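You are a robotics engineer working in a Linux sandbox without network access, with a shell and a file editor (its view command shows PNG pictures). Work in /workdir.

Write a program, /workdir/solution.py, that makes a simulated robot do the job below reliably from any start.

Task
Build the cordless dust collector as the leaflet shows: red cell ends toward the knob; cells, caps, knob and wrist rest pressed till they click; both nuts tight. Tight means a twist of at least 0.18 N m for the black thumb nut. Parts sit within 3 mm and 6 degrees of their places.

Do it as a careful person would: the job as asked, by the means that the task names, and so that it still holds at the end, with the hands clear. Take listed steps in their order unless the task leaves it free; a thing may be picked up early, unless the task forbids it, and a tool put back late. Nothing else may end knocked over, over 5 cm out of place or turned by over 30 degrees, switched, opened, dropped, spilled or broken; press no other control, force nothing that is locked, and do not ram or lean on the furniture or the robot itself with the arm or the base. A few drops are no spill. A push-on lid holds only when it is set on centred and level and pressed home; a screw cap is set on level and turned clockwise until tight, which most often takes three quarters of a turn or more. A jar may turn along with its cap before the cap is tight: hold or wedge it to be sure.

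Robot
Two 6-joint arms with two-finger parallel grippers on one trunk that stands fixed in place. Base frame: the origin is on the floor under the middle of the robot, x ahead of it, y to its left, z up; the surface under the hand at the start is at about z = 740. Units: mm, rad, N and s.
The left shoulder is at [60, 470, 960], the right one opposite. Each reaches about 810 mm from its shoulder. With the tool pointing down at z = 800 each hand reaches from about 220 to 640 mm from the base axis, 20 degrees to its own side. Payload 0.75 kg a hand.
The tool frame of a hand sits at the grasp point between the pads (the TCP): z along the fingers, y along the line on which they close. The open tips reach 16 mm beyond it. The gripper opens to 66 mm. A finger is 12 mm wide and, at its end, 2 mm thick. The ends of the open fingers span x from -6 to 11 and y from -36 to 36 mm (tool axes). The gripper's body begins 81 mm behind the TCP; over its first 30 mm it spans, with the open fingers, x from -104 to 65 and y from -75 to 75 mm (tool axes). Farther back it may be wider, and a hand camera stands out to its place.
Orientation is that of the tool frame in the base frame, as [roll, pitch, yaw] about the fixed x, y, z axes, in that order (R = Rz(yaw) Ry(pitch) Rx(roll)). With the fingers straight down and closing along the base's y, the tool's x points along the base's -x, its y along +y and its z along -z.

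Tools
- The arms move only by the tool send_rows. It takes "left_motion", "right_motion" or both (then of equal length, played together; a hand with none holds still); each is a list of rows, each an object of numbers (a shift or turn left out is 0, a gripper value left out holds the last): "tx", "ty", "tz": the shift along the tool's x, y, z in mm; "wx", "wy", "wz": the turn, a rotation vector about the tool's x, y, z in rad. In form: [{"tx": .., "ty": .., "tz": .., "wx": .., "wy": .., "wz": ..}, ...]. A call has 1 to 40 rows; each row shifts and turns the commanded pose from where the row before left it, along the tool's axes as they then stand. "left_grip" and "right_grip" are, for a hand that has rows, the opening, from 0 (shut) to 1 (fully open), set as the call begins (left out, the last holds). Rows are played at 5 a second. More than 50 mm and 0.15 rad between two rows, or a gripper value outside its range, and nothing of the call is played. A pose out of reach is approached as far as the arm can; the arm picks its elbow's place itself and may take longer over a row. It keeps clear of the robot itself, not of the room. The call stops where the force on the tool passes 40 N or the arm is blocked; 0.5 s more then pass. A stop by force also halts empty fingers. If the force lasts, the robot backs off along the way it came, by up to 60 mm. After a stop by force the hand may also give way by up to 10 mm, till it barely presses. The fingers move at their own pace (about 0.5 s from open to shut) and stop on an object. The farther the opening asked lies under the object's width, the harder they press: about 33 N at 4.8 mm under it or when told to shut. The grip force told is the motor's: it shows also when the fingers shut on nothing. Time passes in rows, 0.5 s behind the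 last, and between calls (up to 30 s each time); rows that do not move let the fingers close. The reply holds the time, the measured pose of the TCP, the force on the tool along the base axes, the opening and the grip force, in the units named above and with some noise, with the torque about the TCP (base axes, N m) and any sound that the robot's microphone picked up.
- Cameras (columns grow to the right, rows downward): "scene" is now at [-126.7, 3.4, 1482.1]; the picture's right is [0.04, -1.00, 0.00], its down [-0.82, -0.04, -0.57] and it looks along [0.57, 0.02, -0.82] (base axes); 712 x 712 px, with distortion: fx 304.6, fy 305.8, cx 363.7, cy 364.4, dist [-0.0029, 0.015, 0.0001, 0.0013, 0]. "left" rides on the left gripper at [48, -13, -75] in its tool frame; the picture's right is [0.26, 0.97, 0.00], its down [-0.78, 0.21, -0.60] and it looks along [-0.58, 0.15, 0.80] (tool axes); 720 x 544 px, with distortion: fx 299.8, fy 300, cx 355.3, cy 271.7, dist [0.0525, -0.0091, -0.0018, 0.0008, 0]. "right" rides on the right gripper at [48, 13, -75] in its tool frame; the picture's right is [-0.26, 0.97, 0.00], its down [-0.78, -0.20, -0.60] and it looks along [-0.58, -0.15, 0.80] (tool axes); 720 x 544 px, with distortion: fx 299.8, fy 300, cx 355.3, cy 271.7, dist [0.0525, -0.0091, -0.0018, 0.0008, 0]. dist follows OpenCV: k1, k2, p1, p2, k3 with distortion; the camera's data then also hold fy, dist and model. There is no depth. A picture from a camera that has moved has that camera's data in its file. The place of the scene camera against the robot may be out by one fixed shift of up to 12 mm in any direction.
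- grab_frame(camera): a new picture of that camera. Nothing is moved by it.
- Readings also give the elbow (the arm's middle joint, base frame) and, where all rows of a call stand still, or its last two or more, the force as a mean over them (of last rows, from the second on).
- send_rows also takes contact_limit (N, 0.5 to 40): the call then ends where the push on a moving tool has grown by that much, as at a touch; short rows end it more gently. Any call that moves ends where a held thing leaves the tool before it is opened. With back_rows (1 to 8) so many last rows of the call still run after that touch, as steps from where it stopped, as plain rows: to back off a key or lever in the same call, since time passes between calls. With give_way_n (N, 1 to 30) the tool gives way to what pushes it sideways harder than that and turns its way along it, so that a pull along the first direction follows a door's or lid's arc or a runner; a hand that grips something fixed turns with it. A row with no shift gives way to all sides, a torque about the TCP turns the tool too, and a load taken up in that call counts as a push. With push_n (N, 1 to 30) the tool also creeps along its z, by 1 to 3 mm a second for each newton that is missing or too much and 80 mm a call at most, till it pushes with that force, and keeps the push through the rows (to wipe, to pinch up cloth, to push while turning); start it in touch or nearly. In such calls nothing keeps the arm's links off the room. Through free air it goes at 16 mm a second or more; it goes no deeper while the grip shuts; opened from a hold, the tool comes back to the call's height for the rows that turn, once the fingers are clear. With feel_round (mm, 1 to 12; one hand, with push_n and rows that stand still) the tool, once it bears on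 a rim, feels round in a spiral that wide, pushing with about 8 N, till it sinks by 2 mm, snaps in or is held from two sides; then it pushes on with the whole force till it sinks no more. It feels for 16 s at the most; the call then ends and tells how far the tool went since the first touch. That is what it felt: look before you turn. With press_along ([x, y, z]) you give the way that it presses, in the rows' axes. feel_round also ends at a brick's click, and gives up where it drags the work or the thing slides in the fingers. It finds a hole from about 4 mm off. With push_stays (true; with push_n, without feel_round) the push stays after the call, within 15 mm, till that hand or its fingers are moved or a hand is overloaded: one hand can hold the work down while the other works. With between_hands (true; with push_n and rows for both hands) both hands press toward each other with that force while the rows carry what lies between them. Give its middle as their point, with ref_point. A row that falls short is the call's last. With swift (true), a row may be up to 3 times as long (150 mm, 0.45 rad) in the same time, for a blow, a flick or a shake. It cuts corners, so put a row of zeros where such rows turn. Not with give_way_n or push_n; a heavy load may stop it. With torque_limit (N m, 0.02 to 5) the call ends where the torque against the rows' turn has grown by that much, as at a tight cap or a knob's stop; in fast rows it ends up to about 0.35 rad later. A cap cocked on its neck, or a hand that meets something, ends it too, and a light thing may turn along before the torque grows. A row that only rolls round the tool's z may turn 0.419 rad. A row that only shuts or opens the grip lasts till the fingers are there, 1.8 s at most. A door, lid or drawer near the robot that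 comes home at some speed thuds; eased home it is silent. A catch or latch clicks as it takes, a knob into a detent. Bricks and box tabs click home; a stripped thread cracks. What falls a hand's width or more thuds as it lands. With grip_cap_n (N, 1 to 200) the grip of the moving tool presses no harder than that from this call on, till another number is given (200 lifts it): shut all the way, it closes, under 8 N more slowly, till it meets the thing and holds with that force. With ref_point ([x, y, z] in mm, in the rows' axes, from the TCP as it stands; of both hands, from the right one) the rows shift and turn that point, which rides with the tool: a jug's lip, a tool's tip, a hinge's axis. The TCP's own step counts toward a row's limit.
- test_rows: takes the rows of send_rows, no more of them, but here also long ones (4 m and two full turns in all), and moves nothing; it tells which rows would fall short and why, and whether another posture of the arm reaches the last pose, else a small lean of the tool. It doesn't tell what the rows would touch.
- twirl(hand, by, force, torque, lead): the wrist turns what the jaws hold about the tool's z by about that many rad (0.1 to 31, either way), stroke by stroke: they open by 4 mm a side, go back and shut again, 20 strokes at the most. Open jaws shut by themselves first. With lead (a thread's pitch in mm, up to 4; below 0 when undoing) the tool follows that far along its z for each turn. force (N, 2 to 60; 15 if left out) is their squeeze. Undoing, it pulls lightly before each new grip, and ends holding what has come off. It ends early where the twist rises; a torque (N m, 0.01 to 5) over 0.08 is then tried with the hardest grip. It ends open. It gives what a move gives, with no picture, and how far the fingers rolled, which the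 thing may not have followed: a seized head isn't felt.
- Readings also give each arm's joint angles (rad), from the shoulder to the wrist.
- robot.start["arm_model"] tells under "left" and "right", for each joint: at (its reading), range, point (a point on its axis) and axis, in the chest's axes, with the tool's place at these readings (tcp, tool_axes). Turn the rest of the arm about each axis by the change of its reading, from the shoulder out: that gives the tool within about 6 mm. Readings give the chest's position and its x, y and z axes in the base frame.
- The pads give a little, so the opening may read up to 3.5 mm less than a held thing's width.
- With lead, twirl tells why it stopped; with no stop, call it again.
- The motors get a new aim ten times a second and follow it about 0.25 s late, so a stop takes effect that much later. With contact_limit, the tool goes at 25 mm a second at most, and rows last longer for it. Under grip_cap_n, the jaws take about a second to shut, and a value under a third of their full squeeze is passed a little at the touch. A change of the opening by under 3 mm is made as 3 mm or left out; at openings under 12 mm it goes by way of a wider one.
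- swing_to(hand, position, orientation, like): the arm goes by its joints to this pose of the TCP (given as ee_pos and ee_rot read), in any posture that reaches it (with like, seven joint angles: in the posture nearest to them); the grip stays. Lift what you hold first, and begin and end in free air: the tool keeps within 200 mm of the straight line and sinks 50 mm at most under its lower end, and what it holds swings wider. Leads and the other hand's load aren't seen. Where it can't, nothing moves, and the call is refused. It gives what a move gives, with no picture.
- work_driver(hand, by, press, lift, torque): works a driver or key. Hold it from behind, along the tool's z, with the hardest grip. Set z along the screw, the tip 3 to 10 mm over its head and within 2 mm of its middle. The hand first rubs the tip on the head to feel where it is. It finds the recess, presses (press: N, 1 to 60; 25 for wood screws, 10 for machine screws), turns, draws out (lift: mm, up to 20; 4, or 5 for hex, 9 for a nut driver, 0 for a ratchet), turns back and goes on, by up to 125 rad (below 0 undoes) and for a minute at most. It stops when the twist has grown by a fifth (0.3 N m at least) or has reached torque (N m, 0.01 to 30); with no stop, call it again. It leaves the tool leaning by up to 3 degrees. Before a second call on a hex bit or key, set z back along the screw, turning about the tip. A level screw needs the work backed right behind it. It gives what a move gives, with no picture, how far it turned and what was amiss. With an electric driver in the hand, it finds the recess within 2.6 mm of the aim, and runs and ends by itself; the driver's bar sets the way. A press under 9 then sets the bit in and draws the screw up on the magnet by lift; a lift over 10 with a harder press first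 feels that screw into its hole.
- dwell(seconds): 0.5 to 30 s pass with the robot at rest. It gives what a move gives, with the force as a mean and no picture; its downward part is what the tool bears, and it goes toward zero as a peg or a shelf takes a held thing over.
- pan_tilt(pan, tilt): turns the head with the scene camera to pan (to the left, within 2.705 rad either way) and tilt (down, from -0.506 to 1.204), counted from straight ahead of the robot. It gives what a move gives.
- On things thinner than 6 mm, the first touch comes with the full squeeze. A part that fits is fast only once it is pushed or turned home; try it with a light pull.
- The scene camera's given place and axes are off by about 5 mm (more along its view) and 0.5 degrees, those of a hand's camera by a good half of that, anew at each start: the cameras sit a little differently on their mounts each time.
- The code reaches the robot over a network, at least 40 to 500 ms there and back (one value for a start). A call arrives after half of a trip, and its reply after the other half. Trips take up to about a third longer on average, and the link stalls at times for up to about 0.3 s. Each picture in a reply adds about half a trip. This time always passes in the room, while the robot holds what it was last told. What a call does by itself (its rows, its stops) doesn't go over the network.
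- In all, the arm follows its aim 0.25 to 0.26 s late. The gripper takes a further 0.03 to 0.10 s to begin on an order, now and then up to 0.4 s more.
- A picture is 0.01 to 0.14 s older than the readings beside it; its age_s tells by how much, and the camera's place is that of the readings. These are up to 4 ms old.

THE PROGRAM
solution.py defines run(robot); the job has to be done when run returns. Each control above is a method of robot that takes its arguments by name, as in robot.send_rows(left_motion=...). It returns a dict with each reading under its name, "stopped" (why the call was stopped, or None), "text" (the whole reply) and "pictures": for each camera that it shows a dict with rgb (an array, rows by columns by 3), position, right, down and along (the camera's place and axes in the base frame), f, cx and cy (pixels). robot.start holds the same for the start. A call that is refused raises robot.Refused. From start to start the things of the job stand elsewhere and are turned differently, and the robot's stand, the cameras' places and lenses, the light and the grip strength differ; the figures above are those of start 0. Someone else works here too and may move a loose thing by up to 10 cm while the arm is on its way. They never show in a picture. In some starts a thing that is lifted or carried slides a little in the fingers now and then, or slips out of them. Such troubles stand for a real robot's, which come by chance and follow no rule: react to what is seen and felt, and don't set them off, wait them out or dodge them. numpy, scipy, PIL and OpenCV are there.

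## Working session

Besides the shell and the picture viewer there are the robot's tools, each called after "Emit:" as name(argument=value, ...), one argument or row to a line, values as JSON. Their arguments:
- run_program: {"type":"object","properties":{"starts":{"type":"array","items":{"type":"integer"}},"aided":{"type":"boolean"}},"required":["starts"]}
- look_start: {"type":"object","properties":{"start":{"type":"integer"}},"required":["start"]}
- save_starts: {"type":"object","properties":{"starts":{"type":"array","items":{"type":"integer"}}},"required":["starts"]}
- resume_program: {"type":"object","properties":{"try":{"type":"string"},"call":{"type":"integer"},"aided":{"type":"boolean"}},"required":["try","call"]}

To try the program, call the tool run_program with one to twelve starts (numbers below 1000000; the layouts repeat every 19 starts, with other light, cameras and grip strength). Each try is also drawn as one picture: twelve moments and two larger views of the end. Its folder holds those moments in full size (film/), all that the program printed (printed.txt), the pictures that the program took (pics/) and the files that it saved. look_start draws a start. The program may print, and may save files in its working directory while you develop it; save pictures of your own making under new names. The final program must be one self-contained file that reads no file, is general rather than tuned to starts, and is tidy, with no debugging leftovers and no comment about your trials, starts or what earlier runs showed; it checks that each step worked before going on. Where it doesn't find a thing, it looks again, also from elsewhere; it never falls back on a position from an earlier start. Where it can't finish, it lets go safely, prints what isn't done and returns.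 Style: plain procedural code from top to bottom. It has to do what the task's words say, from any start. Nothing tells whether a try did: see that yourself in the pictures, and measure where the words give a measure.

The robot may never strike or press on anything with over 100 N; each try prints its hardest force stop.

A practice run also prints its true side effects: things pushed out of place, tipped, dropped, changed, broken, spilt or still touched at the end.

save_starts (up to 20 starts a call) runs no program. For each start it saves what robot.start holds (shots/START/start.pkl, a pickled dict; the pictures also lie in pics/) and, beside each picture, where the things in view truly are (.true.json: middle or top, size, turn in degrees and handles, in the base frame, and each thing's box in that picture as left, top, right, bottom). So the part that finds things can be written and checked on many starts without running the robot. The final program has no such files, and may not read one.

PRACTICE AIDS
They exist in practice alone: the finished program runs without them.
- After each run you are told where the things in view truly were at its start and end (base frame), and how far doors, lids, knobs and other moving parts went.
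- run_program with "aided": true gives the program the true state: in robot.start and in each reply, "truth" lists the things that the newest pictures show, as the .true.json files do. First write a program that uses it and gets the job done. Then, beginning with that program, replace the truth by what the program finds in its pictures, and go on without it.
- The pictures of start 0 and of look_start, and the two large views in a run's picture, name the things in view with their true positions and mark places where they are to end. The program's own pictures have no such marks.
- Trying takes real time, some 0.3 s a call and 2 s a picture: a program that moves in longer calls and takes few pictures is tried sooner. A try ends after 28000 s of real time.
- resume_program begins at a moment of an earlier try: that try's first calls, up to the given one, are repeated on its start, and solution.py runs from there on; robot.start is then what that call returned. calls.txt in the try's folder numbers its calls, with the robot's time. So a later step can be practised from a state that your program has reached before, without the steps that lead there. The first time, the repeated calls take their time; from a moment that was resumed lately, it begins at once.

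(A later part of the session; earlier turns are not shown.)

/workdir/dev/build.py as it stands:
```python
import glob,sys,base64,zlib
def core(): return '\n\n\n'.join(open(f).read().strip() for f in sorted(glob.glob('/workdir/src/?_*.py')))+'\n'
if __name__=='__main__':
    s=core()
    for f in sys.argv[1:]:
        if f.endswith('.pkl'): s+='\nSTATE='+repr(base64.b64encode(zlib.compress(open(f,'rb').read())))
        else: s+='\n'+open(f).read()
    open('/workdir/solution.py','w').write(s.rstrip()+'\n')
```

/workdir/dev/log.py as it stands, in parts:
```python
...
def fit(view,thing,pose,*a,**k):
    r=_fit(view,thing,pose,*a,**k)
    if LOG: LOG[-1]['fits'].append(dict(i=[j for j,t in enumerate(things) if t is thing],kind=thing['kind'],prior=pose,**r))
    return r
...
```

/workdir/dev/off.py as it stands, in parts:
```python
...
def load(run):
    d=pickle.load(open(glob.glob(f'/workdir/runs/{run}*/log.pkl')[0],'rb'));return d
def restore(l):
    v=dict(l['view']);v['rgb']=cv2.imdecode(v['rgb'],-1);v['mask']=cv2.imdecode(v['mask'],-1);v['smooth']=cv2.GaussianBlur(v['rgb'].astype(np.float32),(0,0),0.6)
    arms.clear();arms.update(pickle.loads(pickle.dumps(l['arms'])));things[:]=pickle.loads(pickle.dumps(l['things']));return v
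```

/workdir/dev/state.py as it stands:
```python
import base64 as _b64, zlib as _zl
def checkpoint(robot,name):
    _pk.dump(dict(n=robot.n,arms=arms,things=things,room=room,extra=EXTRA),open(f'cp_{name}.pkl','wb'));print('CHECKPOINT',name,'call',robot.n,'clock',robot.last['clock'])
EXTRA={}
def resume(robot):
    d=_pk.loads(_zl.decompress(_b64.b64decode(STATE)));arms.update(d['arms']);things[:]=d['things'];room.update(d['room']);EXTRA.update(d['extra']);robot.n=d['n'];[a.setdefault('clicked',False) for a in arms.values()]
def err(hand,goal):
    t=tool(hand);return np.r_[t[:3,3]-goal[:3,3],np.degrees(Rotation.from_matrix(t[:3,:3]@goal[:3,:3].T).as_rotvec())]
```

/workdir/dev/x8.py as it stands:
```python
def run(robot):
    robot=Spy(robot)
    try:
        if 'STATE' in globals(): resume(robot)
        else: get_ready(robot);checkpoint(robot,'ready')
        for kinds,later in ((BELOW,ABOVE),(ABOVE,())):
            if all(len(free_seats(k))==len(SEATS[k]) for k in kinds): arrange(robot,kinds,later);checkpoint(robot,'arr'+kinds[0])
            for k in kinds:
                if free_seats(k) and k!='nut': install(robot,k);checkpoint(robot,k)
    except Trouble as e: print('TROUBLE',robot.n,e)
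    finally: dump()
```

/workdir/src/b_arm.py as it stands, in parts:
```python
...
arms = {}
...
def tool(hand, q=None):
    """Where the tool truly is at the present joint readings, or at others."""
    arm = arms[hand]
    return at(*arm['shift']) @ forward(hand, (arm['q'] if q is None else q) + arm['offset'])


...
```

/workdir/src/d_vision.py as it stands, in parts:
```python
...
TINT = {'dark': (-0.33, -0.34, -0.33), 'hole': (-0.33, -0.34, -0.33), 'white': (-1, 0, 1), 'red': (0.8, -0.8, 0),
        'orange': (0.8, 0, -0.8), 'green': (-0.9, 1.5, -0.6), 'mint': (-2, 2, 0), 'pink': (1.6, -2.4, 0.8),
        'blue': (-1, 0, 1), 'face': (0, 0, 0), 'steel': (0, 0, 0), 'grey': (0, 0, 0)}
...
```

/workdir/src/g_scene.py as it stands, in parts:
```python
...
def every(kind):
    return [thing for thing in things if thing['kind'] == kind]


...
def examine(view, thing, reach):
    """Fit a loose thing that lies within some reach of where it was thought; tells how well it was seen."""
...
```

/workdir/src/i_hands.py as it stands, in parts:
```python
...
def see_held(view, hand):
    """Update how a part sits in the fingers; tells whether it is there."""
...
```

View /workdir/v.png

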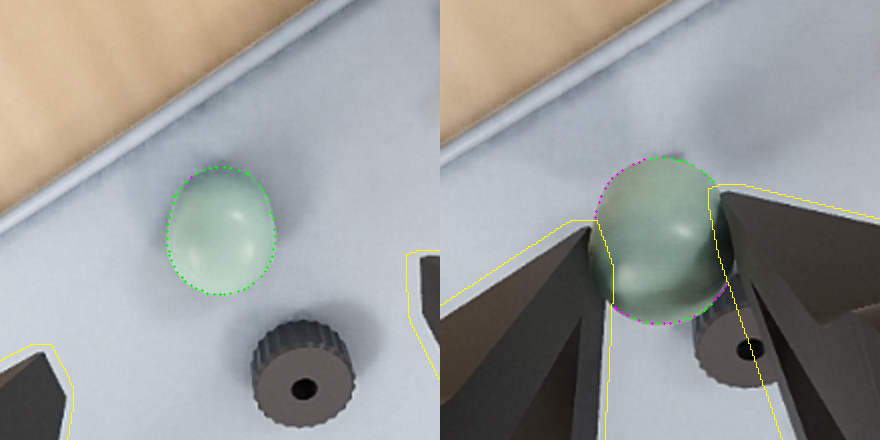

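```bash
cd /workdir && sed -i "s/'mint': (-2, 2, 0)/'mint': (-1.3, 2.3, -1)/" src/d_vision.py && cd dev && cat > t27.py <<'EOF'
from off import *
d=load('018');l=d['log'][-2];v=restore(l)
for t in every('nut'):
    r=examine(v,t,18);print(t['pose'][:3,3],t.get('seen'),r['pose'][:3,3],r['share'],r['count'])
l=d['log'][-1];v=restore(l);print(see_held(v,'right'));t=arms['right']['holding']
r=fit(v,every('knob')[0],tool('right')@arms['right']['hold'],[1,1,.6,.015,.015,.04]);print(r['share'],r['count'])
EOF
python3 t27.py; cd ..; python3 dev/build.py dev/log.py dev/state.py dev/trace.py runs/018_start0/cp_cell.pkl dev/x8.py
```

```text
[ 366. -366.  744.] None [ 371.81 -360.58  743.66] 0.12903225806451613 4
[ 459.65 -312.76  744.64] True [ 459.42 -315.29  744.55] 1.0 40
True
1.0 32
```

Emit:
resume_program(
  try="018_start0",
  call=370,
)

```text
start 0: the program ran to its end; ended at 549 s after 17 calls; force stops 0; side effects: dust knob is still touched; picture: runs/019_start0/film.png
truly, at the start (base frame, mm): collector base middle [431.0, 62.0, 793.0], turned -88.0 degrees; fan rotor middle [539.0, -160.0, 753.0], turned -90.0 degrees; fan rotor middle [538.0, -248.0, 753.0], turned -90.0 degrees; fan rotor middle [538.0, -336.0, 753.0], turned -90.0 degrees; fan housing middle [543.0, 372.0, 780.0], turned -88.0 degrees; pleated filter middle [431.0, 368.0, 764.0], turned -88.0 degrees; collector grille middle [323.0, 365.0, 760.0], turned -88.0 degrees; rotor cap middle [464.0, -140.0, 751.0], turned -90.0 degrees; rotor cap middle [464.0, -183.0, 751.0], turned -90.0 degrees; rotor cap middle [464.0, -226.0, 751.0], turned -90.0 degrees; battery cell middle [392.0, -160.0, 757.0], turned -90.0 degrees; battery cell middle [392.0, -248.0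, 757.0], turned -90.0 degrees; battery cell middle [459.0, -413.0, 749.0], turned 8.0 degrees; black thumb nut middle [366.0, -366.0, 751.0], turned -24.0 degrees; black thumb nut middle [463.0, -313.0, 751.0], turned -90.0 degrees; wrist rest middle [303.0, -247.0, 767.0], turned -90.0 degrees
truly, at the end (base frame, mm): collector base middle [348.0, 57.0, 793.0], turned -80.0 degrees; fan rotor middle [384.0, 83.0, 781.0], turned -54.0 degrees; fan rotor middle [373.0, 150.0, 781.0], turned -107.0 degrees; fan rotor middle [396.0, 16.0, 781.0], turned -56.0 degrees; fan housing middle [543.0, 372.0, 780.0], turned -88.0 degrees; pleated filter middle [431.0, 368.0, 764.0], turned -88.0 degrees; collector grille middle [323.0, 365.0, 760.0], turned -88.0 degrees; rotor cap middle [385.0, 82.0, 798.0], turned -65.0 degrees; rotor cap middle [373.0, 149.0, 798.0], turned -115.0 degrees; battery cell middle [279.0, 138.0, 773.0], turned -79.0 degrees; battery cell middle [292.0, 65.0, 773.0], turned -79.0 degrees; battery cell middle [305.0, -8.0, 773.0], turned -79.0 degrees; black thumb nut middle [364.0, -367.0, 751.0], turned -25.0 degrees; black thumb nut middle [461.0, -314.0, 751.0], turned -91.0 degrees; wrist rest middle [302.0, -248.0, 767.0], turned -91.0 degrees; speed knob middle [320.0, -76.0, 782.0], turned -93.0 degrees
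PLAN knob cost 0.1 right lean 0 [459.4 -357.0] -> [126.0 -54.0]
 grasp 380 [-0.6 -0.7 0.8 -0.2 0.1 0.0] 22.6
  base 0.67/97 [-1.4 -0.3 -0.1 0.1 0.0 -0.1]
  base 0.64/96 [-0.0 0.0 0.3 -0.1 -0.1 0.0]
  base 0.64/96 [0.0 0.0 0.0 0.0 0.0 0.0]
SETBACK 387 the base is not where it was
TROUBLE 387 still holding
```

```bash
cd /workdir; ls; wc -l src/*.py dev/*.py | tail -60; cat src/a_*.py src/b_*.py
```

```text
dev
pics
runs
shots
solution.py
src
start0
v.png
v2.png
v3.png
    54 dev/adj.py
    27 dev/ba.py
    25 dev/ba0.py
     9 dev/ba1.py
    17 dev/ba2.py
     8 dev/build.py
    26 dev/cal0.py
    63 dev/fing.py
    23 dev/id0.py
    26 dev/id1.py
    16 dev/id2.py
    16 dev/lay.py
     7 dev/lay2.py
    69 dev/lib0.py
    32 dev/log.py
    14 dev/mont.py
    22 dev/off.py
    16 dev/see.py
     8 dev/state.py
    21 dev/t1.py
     3 dev/t10.py
    20 dev/t11.py
    21 dev/t12.py
    12 dev/t13.py
    21 dev/t14.py
    24 dev/t15.py
    26 dev/t16.py
     5 dev/t17.py
    23 dev/t18.py
     5 dev/t19.py
    29 dev/t2.py
     6 dev/t20.py
    24 dev/t21.py
    12 dev/t22.py
    17 dev/t23.py
    11 dev/t24.py
    18 dev/t25.py
    33 dev/t26.py
     6 dev/t27.py
    15 dev/t3.py
    21 dev/t4.py
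     8 dev/t5.py
     9 dev/t6.py
    17 dev/t7.py
    24 dev/t7b.py
    19 dev/t8.py
    16 dev/t9.py
    11 dev/t9b.py
    31 dev/trace.py
    93 dev/trk0.py
    42 dev/vis0.py
    30 dev/x1.py
    21 dev/x2.py
    11 dev/x3.py
    24 dev/x4.py
    15 dev/x5.py
    16 dev/x6.py
    17 dev/x7.py
    11 dev/x8.py
  2678 total
"""Build the cordless dust collector with two soft arms and their cameras.

The scene camera finds the parts roughly. Shape models fitted to the hand cameras' pictures place them exactly, on the
table and in the fingers, and pictures of the base calibrate the arms. Poses are 4 x 4 matrices in mm and rad.
"""
import cv2
import numpy as np
from scipy.optimize import least_squares
from scipy.spatial import ConvexHull
from scipy.spatial.transform import Rotation

HANDS = ('left', 'right')
TABLE = 740.0
PI = np.pi


class Trouble(Exception):
    """A step that could not be done."""


# ---------------------------------------------------------------- poses

def at(x=0.0, y=0.0, z=0.0):
    return np.array([[1, 0, 0, x], [0, 1, 0, y], [0, 0, 1, z], [0, 0, 0, 1.0]])


def rx(angle):
    c, s = np.cos(angle), np.sin(angle)
    return np.array([[1, 0, 0, 0], [0, c, -s, 0], [0, s, c, 0], [0, 0, 0, 1.0]])


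def ry(angle):
    c, s = np.cos(angle), np.sin(angle)
    return np.array([[c, 0, s, 0], [0, 1, 0, 0], [-s, 0, c, 0], [0, 0, 0, 1.0]])


def rz(angle):
    c, s = np.cos(angle), np.sin(angle)
    return np.array([[c, -s, 0, 0], [s, c, 0, 0], [0, 0, 1, 0], [0, 0, 0, 1.0]])


def pose_of(vector):
    """Pose from a shift and a rotation vector."""
    pose = at(*vector[:3])
    pose[:3, :3] = cv2.Rodrigues(np.array(vector[3:], float))[0]
    return pose


def vector_of(pose):
    return np.r_[pose[:3, 3], Rotation.from_matrix(pose[:3, :3]).as_rotvec()]


def inv(pose):
    back = np.eye(4)
    back[:3, :3] = pose[:3, :3].T
    back[:3, 3] = -pose[:3, :3].T @ pose[:3, 3]
    return back


def apply(pose, points):
    return np.asarray(points, float) @ pose[:3, :3].T + pose[:3, 3]


def yaw_of(pose):
    return np.arctan2(pose[1, 0], pose[0, 0])


def wrap(angle):
    return (angle + PI) % (2 * PI) - PI


def norm(vectors):
    return np.linalg.norm(vectors, axis=-1)


def apart(a, b):
    """Level distance between two poses."""
    return norm(a[:2, 3] - b[:2, 3])


# ---------------------------------------------------------------- arms

SHOULDER = {'left': np.array([60, 470, 960.0]), 'right': np.array([60, -470, 960.0])}
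SIDE = {'left': -1, 'right': 1}
UPPER_ARM, FOREARM, WRIST = (59.55, 0, 300.0), 300.0, 199.8
LOWEST = np.array([-2.9, -1.7, 0.30, -2.0, 0.22, -2.97])
HIGHEST = np.array([2.9, 1.18, 2.9, 2.0, 2.12, 2.97])
STIFFNESS = np.array([43, 265, 227, 10, 37, 10.4])
FULL_OPENING = 66.0

arms = {}


def joint_frames(hand, q):
    s = SIDE[hand]
    frames = [at(*SHOULDER[hand])]
    for link in (rz(s * q[0]), ry(q[1]) @ at(*UPPER_ARM), ry(q[2]) @ at(z=FOREARM), rz(s * q[3]), ry(q[4]),
                 rz(s * q[5]) @ at(z=WRIST)):
        frames.append(frames[-1] @ link)
    return frames


def forward(hand, q):
    return joint_frames(hand, q)[-1]


def joints_for(hand, pose):
    """Joint angles with the elbow up and the wrist bent down, or None out of reach."""
    x, y, z = pose[:3, 3] - WRIST * pose[:3, 2] - SHOULDER[hand]
    upper, crank = np.hypot(UPPER_ARM[0], UPPER_ARM[2]), np.arctan2(UPPER_ARM[0], UPPER_ARM[2])
    cosine = (x * x + y * y + z * z - upper ** 2 - FOREARM ** 2) / (2 * upper * FOREARM)
    if abs(cosine) > 1:
        return None
    waist, bend = np.arctan2(y, x), np.arccos(cosine)
    lift = np.arctan2(np.hypot(x, y), z) - np.arctan2(FOREARM * np.sin(bend), upper + FOREARM * cosine)
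    m = (rz(waist) @ ry(lift + bend)).T[:3, :3] @ pose[:3, :3]
    s = SIDE[hand]
    return np.array([s * waist, lift - crank, bend + crank, s * np.arctan2(m[1, 2], m[0, 2]),
                     np.arccos(np.clip(m[2, 2], -1, 1)), s * np.arctan2(m[2, 1], -m[2, 0])])


def jacobian(hand, q):
    """Motion of the TCP (m, rad) per joint."""
    frames, s = joint_frames(hand, q), SIDE[hand]
    axes = np.array([s * f[:3, 2] if j in (0, 3, 5) else f[:3, 1] for j, f in enumerate(frames[:6])])
    levers = (frames[6][:3, 3] - np.array([f[:3, 3] for f in frames[:6]])) / 1000
    return np.c_[np.cross(axes, levers), axes].T


def tool(hand, q=None):
    """Where the tool truly is at the present joint readings, or at others."""
    arm = arms[hand]
    return at(*arm['shift']) @ forward(hand, (arm['q'] if q is None else q) + arm['offset'])


def height_over(hand, pose):
    return tool(hand)[2, 3] - pose[2, 3]


def readings_for(hand, pose, limited=True):
    """What the joints read when the tool truly has this pose, or None if the arm cannot take it."""
    q = joints_for(hand, at(*-arms[hand]['shift']) @ pose)
    if q is None:
        return None
    q = q - arms[hand]['offset']
    return q if not limited or np.all((q > LOWEST) & (q < HIGHEST)) else None


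def note(reply):
    for hand, arm in arms.items():
        pose = at(*reply[hand + '_ee_pos'])
        pose[:3, :3] = Rotation.from_euler('xyz', reply[hand + '_ee_rot']).as_matrix()
        q = joints_for(hand, pose)
        arm['q'] = np.delete(reply[hand + '_joint angles'], 2) if q is None else q
        arm['opening'] = reply[hand + '_opening']
        arm['force'] = np.array(reply[hand + '_wrist_force'])
    return reply


def sag(q):
    return np.array([0, 6.0 + 20 * np.sin(q[1] + 0.2), 11, 0, 1, 0]) / 1000


def friction(q):
    """How far each joint's aim has to lead before the joint moves."""
    return np.array([3.0, 7.4 + 8.5 * np.sin(q[1] + 0.2), 7.5, 4.0, 3.8, 6.5]) / 1000


def at_rest(hand):
    """The commanded pose that keeps an arm where it is."""
    arm = arms[hand]
    return forward(hand, arm['q'] - sag(arm['q']) + arm['trim'])


def swing(robot, hand, q):
    """Go through free air by the joints; afterwards the commanded pose is known exactly."""
    arm = arms[hand]
    aim = forward(hand, q - sag(q))
    note(robot.swing_to(hand=hand, position=aim[:3, 3].tolist(), like=np.insert(q, 2, 0).tolist(),
                        orientation=Rotation.from_matrix(aim[:3, :3]).as_euler('xyz').tolist()))
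    arm.update(aim=aim, trim=np.zeros(6), synced=True)


def play(robot, hand, aims, opening=None, **options):
    """Send commanded poses as rows; returns the last reply."""
    arm = arms[hand]
    rows, last = [], arm['aim']
    for aim in aims:
        step = vector_of(inv(last) @ aim)
        count = int(max(norm(step[:3]) / 48, norm(step[3:]) / 0.145)) + 1
        start = last
        for i in range(1, count + 1):
            pose = start @ pose_of(step * i / count)
            rows.append(dict(zip(('tx', 'ty', 'tz', 'wx', 'wy', 'wz'), vector_of(inv(last) @ pose).tolist())))
            last = pose
    if opening is not None:
        options[hand + '_grip'] = float(np.clip(opening / FULL_OPENING, 0, 1))
    for i in range(0, len(rows), 40):
        reply = note(robot.send_rows(**{hand + '_motion': rows[i:i + 40]}, **options))
        arm['clicked'] |= 'heard: snap' in reply['text']
        arm['aim'] = last
        if reply['stopped'] or 'push_n' in options:
            arm.update(aim=at_rest(hand), synced=False)
            break
    return reply


def follow(robot, hand, path, opening=None, free=True, **options):
    """Lead the joints along a path, ahead of their sag and friction. In free air, learn from where they stop."""
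    arm = arms[hand]
    start, aims = arm['q'], []
    for before, q in zip([start] + path, path):
        way = np.clip((q - before) / 0.001, -1, 1)
        aims.append(forward(hand, q - sag(q) + friction(q) * way + arm['trim']))
    reply = play(robot, hand, aims, opening, **options)
    if free and not reply['stopped']:
        short = path[-1] - arm['q']
        moved = abs(arm['q'] - start) > 0.0008
        driven = abs(way) > 0.99
        arm['trim'] = np.clip(arm['trim'] + np.where(moved, 0.6 * short, 0.0015 * way) * driven, -0.03, 0.03)
    return reply


def line(hand, goal, step):
    """Joint readings along the straight way to a pose."""
    start = tool(hand)
    change = vector_of(inv(start) @ goal)
    count = int(max(norm(change[:3]) / step, norm(change[3:]) / 0.1)) + 1
    path = [readings_for(hand, start @ pose_of(change * i / count), False) for i in range(1, count + 1)]
    if any(q is None for q in path):
        raise Trouble('a pose is out of reach')
    return list(np.unwrap([arms[hand]['q']] + path, axis=0)[1:])


def glide(robot, hand, goal, step=25.0, **options):
    return follow(robot, hand, line(hand, goal, step), **options)


def settle(robot, hand, goal, within, tries=5):
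    """Correct until the TCP is that near its goal sideways; height counts less."""
    for _ in range(tries):
        if norm((goal[:3, 3] - tool(hand)[:3, 3]) * [1, 1, 0.35]) < within:
            break
        glide(robot, hand, goal)


def push(robot, hand, goal, force, rows=3):
    """Lead the joints to a pose and so far beyond it that they press straight down there with about that force."""
    q = line(hand, goal, 100)[-1]
    bend = jacobian(hand, q)[:3].T @ [0, 0, -force] / STIFFNESS
    return follow(robot, hand, [q + bend * share for share in np.linspace(0, 1, rows + 1)[1:]], free=False)


def fingers(robot, hand, opening=None, **options):
    """Let the arm come to rest where it is, and move the fingers."""
    return play(robot, hand, [at_rest(hand)] * 3, opening, **options)
```

```bash
cd /workdir; cat src/c_*.py src/d_*.py
```

```text
# ---------------------------------------------------------------- shapes, as sets of convex solids

def solid(points, colour, traced=True):
    """A convex solid; its outline is looked for in pictures if it is traced."""
    points = np.array(points, float)
    hull = ConvexHull(points)
    planes = hull.equations
    face, corner = np.nonzero(hull.neighbors > np.arange(len(planes))[:, None])
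    sides = np.stack([planes[face], planes[hull.neighbors[face, corner]]], 1)
    ends = points[np.c_[hull.simplices[face, (corner + 1) % 3], hull.simplices[face, (corner + 2) % 3]]]
    bent = (sides[:, 0, :3] * sides[:, 1, :3]).sum(1) < 0.9999
    centre = (points.min(0) + points.max(0)) / 2
    return dict(planes=np.unique(planes.round(5), axis=0), ends=ends[bent], sides=sides[bent], colour=colour,
                traced=traced, points=points[hull.vertices], centre=centre, radius=norm(points - centre).max())


def block(x, y, levels, colour, traced=True):
    """A solid round (x, y) with rectangular sections, given as (half length, half width, height)."""
    return solid([(x + a * i, y + b * j, z) for a, b, z in levels for i in (-1, 1) for j in (-1, 1)], colour, traced)


def box(x, y, half_x, half_y, low, high, colour, traced=True):
    return block(x, y, [(half_x, half_y, low), (half_x, half_y, high)], colour, traced)


def rings(x, y, levels, count=32):
    return [(x + r * np.cos(a), y + r * np.sin(a), z) for r, z in levels for a in np.arange(count) * 2 * PI / count]


def drum(x, y, radius, low, high, colour, traced=True):
    return solid(rings(x, y, [(radius, low), (radius, high)], 48 if radius > 20 else 32), colour, traced)


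MOTOR_ROW, CELL_ROW, MIDDLE = 40.0, -54.0, -18.0
SHAFTS = [(MIDDLE + 68 * k, MOTOR_ROW) for k in (-1, 0, 1)]
STUDS = [(MIDDLE + 112.5 * k, MOTOR_ROW) for k in (-1, 1)]
BAYS = [(MIDDLE + 74 * k, CELL_ROW) for k in (-1, 0, 1)]
SPINDLE = (126.0, CELL_ROW)
PLATE = 20.0


def base_shape():
    """The origin is the middle of the plate's top, x points to the knob and y to the motors."""
    shape = [block(0, 0, [(145, 90, -PLATE), (145, 90, -3.4), (144, 89, -1), (141.6, 86.6, 0)], 'white'),
             drum(*SPINDLE, 3, 0, 10, 'steel', False)]
    for x, y in SHAFTS:
        shape += [drum(x, y, 30.7, 0, 0.2, 'dark'), drum(x, y, 15.1, 0, 0.9, 'steel'),
                  drum(x, y, 13, 0, 11.5, 'grey', False), drum(x, y, 3, 0, 36, 'grey', False)]
    for x, y in BAYS:
        shape += [box(x + 12, -73, 3.85, 1.05, 0, 0.1, 'red'), box(x + 12, -73, 1.05, 3.85, 0, 0.1, 'red')]
        for clip in (x - 24, x + 24):
            shape += [box(clip, y, 2.85, 12.23, 0, 3.5, 'dark')]
            shape += [box(clip, y + side, 2.85, 1.31, 0, 12.85, 'dark') for side in (-10.92, 10.92)]
    for k in (-1, 1):
        shape += [box(MIDDLE + 37 * k, CELL_ROW, 2.25, 7.65, 0, 17.6, 'dark'),
                  box(MIDDLE + 114.4 * k, CELL_ROW, 3.9, 24.13, 0, 15.8, 'dark')]
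    return shape + [drum(x, y, 2.9, 0, 86, 'steel') for x, y in STUDS]


def dome(radius, height, across, up, colour):
    levels = [(radius - across * (1 - np.cos(t)), height - up * (1 - np.sin(t))) for t in np.linspace(0, PI / 2, 6)]
    return [solid(rings(0, 0, [(radius, 0)] + levels, 24), colour)]


def frame(outer_x, outer_y, inner_x, inner_y, low, high, colour):
    return [piece for k in (-0.5, 0.5) for piece in
            (box(0, k * (outer_y + inner_y), outer_x, (outer_y - inner_y) / 2, low, high, colour),
             box(k * (outer_x + inner_x), 0, (outer_x - inner_x) / 2, outer_y, low, high, colour))]


BLADE = [(x, y, z - t) for x, y, z in ((12, 3.76, 8.16), (12, -3.05, -0.6), (29.2, 9.79, 5.66), (29.5, -9.79, 2.74)) for t in (0, 1)]
CUSHION = [(120 - 6.8 * (1 - np.cos(t)), 27 - 6.8 * (1 - np.cos(t)), 46 - 7.8 * (1 - np.sin(t))) for t in np.linspace(0, PI / 2, 4)]

# A part's origin is the middle of its foot; that of a cell lies on its axis, with x toward the red end.
SHAPES = {
    'base': base_shape(),
    'tray': frame(166.8, 134, 162.8, 130, 0, 12.3, 'face') + [box(0, 0, 165, 132, 0, 4, 'face', False)],
    'rotor': [drum(0, 0, 12.98, 0, 17.9, 'dark'), drum(0, 0, 13, 17.9, 18, 'face'), drum(0, 0, 3.27, 18, 18.05, 'hole')]
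             + [solid(apply(rz(k * 2 * PI / 7), BLADE), 'dark') for k in range(7)],
    'cap': dome(8.8, 14, 5.1, 5.05, 'orange'),
    'cell': [solid(apply(ry(PI / 2), rings(0, 0, [(8.2, -32.5), (8.83, -31.8), (8.83, 19.6)])), 'green'),
             solid(apply(ry(PI / 2), rings(0, 0, [(8.83, 19.6), (8.83, 30.1), (8.2, 30.8)])), 'red')],
    'knob': dome(11.9, 19.7, 6.4, 7.0, 'mint'),
    'rest': [box(0, 0, 121.5, 28, 0.5, 34.9, 'grey'), block(0, 0, [(120, 27, 34.9)] + CUSHION, 'pink')],
    'housing': frame(122, 42.3, 103, 38.5, 0.5, 71.9, 'mint') + frame(122, 42.3, 103, 38.5, 71.9, 72, 'face')
               + [piece for k in (-1, 1) for piece in (drum(112.5 * k, 0, 3.65, 72, 72.05, 'hole'), box(0, 36.4 * k, 103, 2.5, 42, 45.5, 'mint'))],
    'filter': frame(101.2, 37, 96.8, 33.7, 0.8, 11.1, 'blue') + [box(0, 0, 21.6, 2.85, 9, 24, 'blue'), box(0, 0, 100, 35, 1, 8, 'grey', False)],
    'grille': [box(0, 0, 122.3, 42.4, 0, 1.5, 'steel'), box(0, 0, 100, 4.7, 0, 1.7, 'steel'), box(0, 0, 19.3, 2.8, 1.5, 17, 'grey')]
              + [box(6.98 * k, 0, 1.45, 35.3, 1.5, 1.55, 'dark') for k in range(-14, 15)]
              + [drum(112.5 * k, 0, 3.65, 1.5, 1.55, 'face') for k in (-1, 1)],
    'nut': [drum(0, 0, 12.9, 1.9, 14, 'dark'), drum(0, 0, 3.25, 14, 14.05, 'hole')]}

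# A finger in the tool's axes, y counted from its pad.
FINGER_TIP = [(-1.94, 0, 17.29), (7.76, 0, 17.29), (7.76, 2.48, 17.29), (-1.94, 2.48, 17.29)]
FINGER = FINGER_TIP + [(-26.14, 6.67, -50), (17.94, 23.03, -32), (17, 5, -32), (-18, 23, -32)]
FINGER_ROOT = [(x, y, z) for x, z in ((-27, -50), (21, -32), (31, -50), (24, -68), (-27, -68)) for y in (8, 25)]


def finger_points(points, opening, side):
    return (np.array(points, float) + [0, opening / 2, 0]) * [1, side, 1]


# ---------------------------------------------------------------- pictures

# The hand cameras in the tool's axes as drawn; the fingertips in their pictures tell where they truly sit.
MOUNT = {'left': pose_of([48.1, -12.74, -74.6, -0.5434, -0.4187, 1.2638]),
         'right': pose_of([48.47, 12.92, -74.94, -0.4481, -0.5827, 1.7585])}

# Weights of red, green and blue that come out higher on a colour than on what lies around it.
TINT = {'dark': (-0.33, -0.34, -0.33), 'hole': (-0.33, -0.34, -0.33), 'white': (-1, 0, 1), 'red': (0.8, -0.8, 0),
        'orange': (0.8, 0, -0.8), 'green': (-0.9, 1.5, -0.6), 'mint': (-1.3, 2.3, -1), 'pink': (1.6, -2.4, 0.8),
        'blue': (-1, 0, 1), 'face': (0, 0, 0), 'steel': (0, 0, 0), 'grey': (0, 0, 0)}

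things = []


def project(view, points):
    """Pixels of points given in the camera's axes."""
    depth = np.maximum(points[..., 2], 1e-3)
    x, y = points[..., 0] / depth, points[..., 1] / depth
    k1, k2, p1, p2, k3 = view['dist']
    r2 = np.minimum(x * x + y * y, 3.0)
    bulge = 1 + r2 * (k1 + r2 * (k2 + r2 * k3))
    return np.stack([view['f'] * (x * bulge + 2 * p1 * x * y + p2 * (r2 + 2 * x * x)) + view['cx'],
                     view['fy'] * (y * bulge + p1 * (r2 + 2 * y * y) + 2 * p2 * x * y) + view['cy']], -1)


def pixels(view, points):
    return project(view, apply(inv(view['camera']), points))


def sample(image, spots, outside=None):
    border = dict(borderMode=cv2.BORDER_REPLICATE) if outside is None else dict(borderValue=outside)
    return cv2.remap(image, spots.astype(np.float32), None, cv2.INTER_LINEAR, **border)


def finger_mask(view, mount, opening):
    mask = np.zeros(view['rgb'].shape[:2], np.uint8)
    for side in (-1, 1):
        for piece in (FINGER, FINGER_ROOT):
            points = apply(inv(mount), finger_points(piece, opening, side))
            points = np.vstack([points + (other - points) * t for other in points for t in (0, 0.25, 0.5)])
            spots = project(view, points[points[:, 2] > 3]).clip(-3000, 3000)
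            cv2.fillConvexPoly(mask, cv2.convexHull(spots.astype(np.int32)), 1)
    return cv2.dilate(mask, np.ones((9, 9)))


def view_of(picture, hand=None):
    """A picture with its camera's true pose and a mask over the fingers."""
    view = dict(picture, hand=hand, camera=at(*picture['position']))
    u, _, vt = np.linalg.svd(np.array([picture['right'], picture['down'], picture['along']]).T)
    view['camera'][:3, :3] = u @ vt
    view['smooth'] = cv2.GaussianBlur(picture['rgb'].astype(np.float32), (0, 0), 0.6)
    view['mask'] = np.zeros(picture['rgb'].shape[:2], np.uint8)
    if hand:
        arm = arms[hand]
        read = forward(hand, arm['q'])
        crept = joints_for(hand, at(*(picture['position'] - (read @ MOUNT[hand])[:3, 3])) @ read)
        arm['q'] = arm['q'] if crept is None else crept
        view.update(q=arm['q'], camera=tool(hand) @ arm['mount'], mask=finger_mask(view, arm['mount'], arm['opening']))
    return view


def look(robot, camera):
    return view_of(robot.grab_frame(camera=camera)['pictures'][camera], camera if camera in HANDS else None)


def finger_edges(view, mount):
    """Pixels along three sharp edges of each open finger, and the outward directions there."""
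    points, along, signs = [], [], []
    for side in (1, -1):
        corners = finger_points(FINGER, FULL_OPENING, side)
        for a, b, shares, sign in ((0, 4, np.linspace(0.03, 0.9, 14), -1), (0, 1, np.linspace(0.2, 0.8, 6), 1),
                                   (2, 5, np.linspace(0.03, 0.6, 14), 1)):
            points += [corners[a] + (corners[b] - corners[a]) * t for t in shares]
            along += [(corners[b] - corners[a]) * 0.01 * sign * side] * len(shares)
    spots = project(view, apply(inv(mount), points))
    way = project(view, apply(inv(mount), np.add(points, along))) - spots
    return np.array(points), spots, np.c_[way[:, 1], -way[:, 0]] / norm(way)[:, None]


def find_mount(view, hand):
    """Where a hand's camera sits, from its picture of the open fingers; also the share of edges that agree."""
    light = view['rgb'].max(2).astype(np.float32)
    points, _, outward = finger_edges(view, MOUNT[hand])
    steps = np.arange(-9, 9.1, 0.75)
    shifts = np.array(np.meshgrid(steps, steps, steps)).reshape(3, -1).T
    spots = project(view, apply(inv(MOUNT[hand]), points - shifts[:, None]))
    soft = cv2.GaussianBlur(light, (0, 0), 1.5)
    rise = sample(soft, spots + 4 * outward) - sample(soft, spots - 4 * outward)
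    found = np.r_[shifts[rise.clip(0, 60).mean(1).argmax()], 0, 0, 0]

    def mount(v):
        return at(*v[:3]) @ MOUNT[hand] @ pose_of(np.r_[0, 0, 0, v[3:]])

    for width in (10, 6, 4, 3, 2):
        _, spots, outward = finger_edges(view, mount(found))
        steps = np.arange(-width - 1, width + 1.01, 0.25)
        profile = sample(cv2.GaussianBlur(light, (0, 0), 0.7), spots[:, None] + outward[:, None] * steps[:, None])
        rise = profile[:, 8:] - profile[:, :-8]
        edge, clear = spots + outward * steps[4:-4][rise.argmax(1), None], rise.max(1) > 30

        def errors(v):
            miss = ((finger_edges(view, mount(v))[1] - edge) * outward).sum(1) * clear
            return np.r_[miss, v[:3] / 12, v[3:] / 0.02]

        fitted = least_squares(errors, found, loss='cauchy', f_scale=width / 4, x_scale=[1, 1, 1, 0.01, 0.01, 0.01])
        found = fitted.x
    return mount(found), np.mean(clear & (abs(fitted.fun[:-6]) < 1))


def first_hit(shape, origin, rays):
    """Along each ray, the distance to the nearest solid (in ray lengths) and that solid's number."""
    nearest, which = np.full(len(rays), np.inf), np.full(len(rays), -1)
    units = rays / norm(rays)[:, None]
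    for number, piece in enumerate(shape):
        to_centre = piece['centre'] - origin
        near = np.nonzero(to_centre @ to_centre - (units @ to_centre) ** 2 < piece['radius'] ** 2)[0]
        if len(near):
            slope = rays[near] @ piece['planes'][:, :3].T + 1e-12
            cut = -(piece['planes'][:, :3] @ origin + piece['planes'][:, 3]) / slope
            enter, leave = np.where(slope < 0, cut, -np.inf).max(1), np.where(slope > 0, cut, np.inf).min(1)
            hit = (enter < leave) & (enter > 0) & (enter < nearest[near])
            nearest[near[hit]], which[near[hit]] = enter[hit], number
    return nearest, which


def colour_seen(thing, pose, origin, points):
    """The colour that the model of the scene shows toward each point, and whether it is the thing's own."""
    nearest, colour, own = np.full(len(points), np.inf), np.full(len(points), '', 'U8'), np.zeros(len(points), bool)
    for other, place in [(thing, pose)] + [(t, t['pose']) for t in things if t is not thing and t['pose'] is not None]:
        shape = SHAPES[other['kind']]
        eye = apply(inv(place), origin)
        distance, which = first_hit(shape, eye, apply(inv(place), points) - eye)
        closer = distance < nearest
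        nearest[closer], own[closer] = distance[closer], other is thing
        colour[closer] = np.array([piece['colour'] for piece in shape])[which[closer]]
    return colour, own, nearest


def outline(view, thing, pose, gap=5.0, masked=True):
    """Points on the visible outlines of a thing's colours, with their pixels and the outward directions there."""
    to_camera = inv(view['camera']) @ pose
    eye = inv(to_camera)[:3, 3]
    ends, bulge, colour = [], [], []
    for piece in SHAPES[thing['kind']]:
        if piece['traced']:
            facing = piece['sides'][..., :3] @ eye + piece['sides'][..., 3] > 0
            rim = facing[:, 0] != facing[:, 1]
            ends.append(piece['ends'][rim])
            bulge.append(piece['sides'][rim, :, :3].sum(1))
            colour += [piece['colour']] * rim.sum()
    ends, bulge, colour = np.vstack(ends), np.vstack(bulge), np.array(colour)
    along = ends[:, 1] - ends[:, 0]
    middle = ends.mean(1) - eye
    length = np.minimum(norm(np.cross(along, middle)) / norm(middle) ** 2 * view['f'] / gap, 50)
    marks = np.arange(0.5, length.sum())
    edge = np.searchsorted(np.cumsum(length), marks)
    points = ends[edge, 1] - along[edge] * ((np.cumsum(length)[edge] - marks) / length[edge])[:, None]
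    out = np.cross(points - eye, along[edge])
    out *= (np.sign((out * bulge[edge]).sum(1)) * norm(points - eye) / view['f'] / (norm(out) + 1e-9))[:, None]
    local = apply(to_camera, points)
    spots = project(view, local)
    keep = (local[:, 2] > 20) & (norm(local[:, :2]) < 1.7 * local[:, 2])
    if masked and len(spots):
        keep &= sample(view['mask'], spots[None], outside=9)[0] == 0
    points, out, spots, colour, along = points[keep], out[keep], spots[keep], colour[edge][keep], along[edge][keep]
    probes = apply(pose, np.vstack([points - 0.1 * out, points - 1.3 * out, points + 1.3 * out]))
    seen, own, reach = [np.reshape(a, (3, -1)) for a in colour_seen(thing, pose, view['camera'][:3, 3], probes)]
    keep = own[0] & (reach[0] > 0.93) & (seen[0] == colour) & (seen[1] == colour) & (seen[2] != colour)
    way = project(view, apply(to_camera, points + 0.1 * along / norm(along)[:, None])) - spots
    normal = np.c_[-way[:, 1], way[:, 0]] / (norm(way)[:, None] + 1e-12)
    normal *= np.sign((normal * (project(view, apply(to_camera, points + out)) - spots)).sum(1))[:, None]
    tint = np.array([TINT[c] for c in colour[keep]], np.float32).reshape(-1, 3)
    return dict(points=points[keep], spots=spots[keep], normal=normal[keep], tint=tint, colour=colour[keep])


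def contrast(inside, outside, tint):
    """How much more the inside has of a tint than the outside; without a tint, how much they differ at all."""
    change = inside - outside
    tinted = np.where(tint.any(-1), (change * tint).sum(-1), norm(change) * 0.6)
    return tinted / (np.maximum(inside.mean(-1), outside.mean(-1)) + 30)


def scan(view, thing, poses, blur):
    """The one among many poses at which the thing's outline agrees best with the picture."""
    poses = np.array(poses)
    edges = outline(view, thing, poses[len(poses) // 2], gap=8, masked=False)
    if len(edges['points']) < 6:
        return poses[len(poses) // 2]
    pick = slice(None, None, len(edges['points']) // 300 + 1)
    to_camera = inv(view['camera']) @ poses
    spots = project(view, edges['points'][pick] @ to_camera[:, :3, :3].transpose(0, 2, 1) + to_camera[:, None, :3, 3])
    soft, reach = cv2.GaussianBlur(view['smooth'], (0, 0), blur), edges['normal'][pick] * (1 + blur)
    agree = contrast(sample(soft, spots - reach), sample(soft, spots + reach), edges['tint'][pick]).clip(0, 0.25)
    return poses[(agree * (sample(view['mask'], spots, outside=9) == 0)).sum(1).argmax()]


def find_edges(view, edges, width):
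    """How far out along its normal each outline point's edge lies in the picture, and whether there is one."""
    steps = np.arange(-width - 1.5, width + 1.51, 0.5)
    spots = edges['spots'][:, None] + edges['normal'][:, None] * steps[:, None]
    profile = cv2.remap(view['smooth'], spots.astype(np.float32), None, cv2.INTER_CUBIC, borderMode=cv2.BORDER_REPLICATE)
    tint, steps = edges['tint'][:, None], steps[2:-2]
    change = profile[:, :-4] - profile[:, 4:]
    sharp = np.where(tint.any(-1), (change * tint).sum(-1), norm(change))
    strength = contrast(profile[:, :-4], profile[:, 4:], tint)
    peak = (sharp[:, 1:-1] >= sharp[:, :-2]) & (sharp[:, 1:-1] > sharp[:, 2:])
    peak &= sample(view['mask'], spots[:, 3:-3], outside=9) == 0
    worth = peak * strength[:, 1:-1].clip(0, 0.3) * np.exp(-0.5 * (steps[1:-1] / (1.2 * width)) ** 2)
    row, best = np.arange(len(worth)), worth.argmax(1) + 1
    before, top, after = sharp[row, best - 1], sharp[row, best], sharp[row, best + 1]
    offset = steps[best] + 0.25 * np.clip((before - after) / (before - 2 * top + after - 1e-9), -2, 2)
    return offset, worth.max(1) > 0.045


def fit(view, thing, pose, doubt, widths=(8, 5, 3, 2)):
    """Refine a pose, doubted by so much along and about its own axes, until its outline lies on the picture's edges.

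    Returns the pose, the share and the number of outline points that agree, and how firmly they fix the pose.
    """
    prior, doubt = pose, np.array(doubt, float)
    agree, firmness = np.zeros(1, bool), np.zeros((6, 6))
    for width in widths:
        edges = outline(view, thing, pose)
        if len(edges['points']) < 8:
            return dict(pose=prior, share=0.0, count=0, firmness=np.zeros((6, 6)))
        offset, clear = find_edges(view, edges, width)
        points, normal = edges['points'], edges['normal']
        target = edges['spots'] + normal * offset[:, None]
        for _ in range(4):
            to_camera = inv(view['camera']) @ pose
            nudged = [points] + [points + 0.01 * e for e in np.eye(3)] + [points + 1e-4 * np.cross(e, points) for e in np.eye(3)]
            miss = ((project(view, apply(to_camera, nudged)) - target) * normal).sum(-1)
            slopes = (miss[1:] - miss[0]).T / np.repeat([0.01, 1e-4], 3)
            weight = clear / (1 + (miss[0] / (0.25 * width)) ** 2) / (0.4 * width) ** 2
            firmness = slopes.T @ (slopes * weight[:, None])
            pull = slopes.T @ (weight * miss[0]) + vector_of(inv(prior) @ pose) / doubt ** 2
            pose = pose @ pose_of(-np.linalg.solve(firmness + np.diag(doubt ** -2), pull))
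        agree = clear & (abs(miss[0]) < 1.2)
    return dict(pose=pose, share=agree.mean(), count=agree.sum(), firmness=firmness)
```

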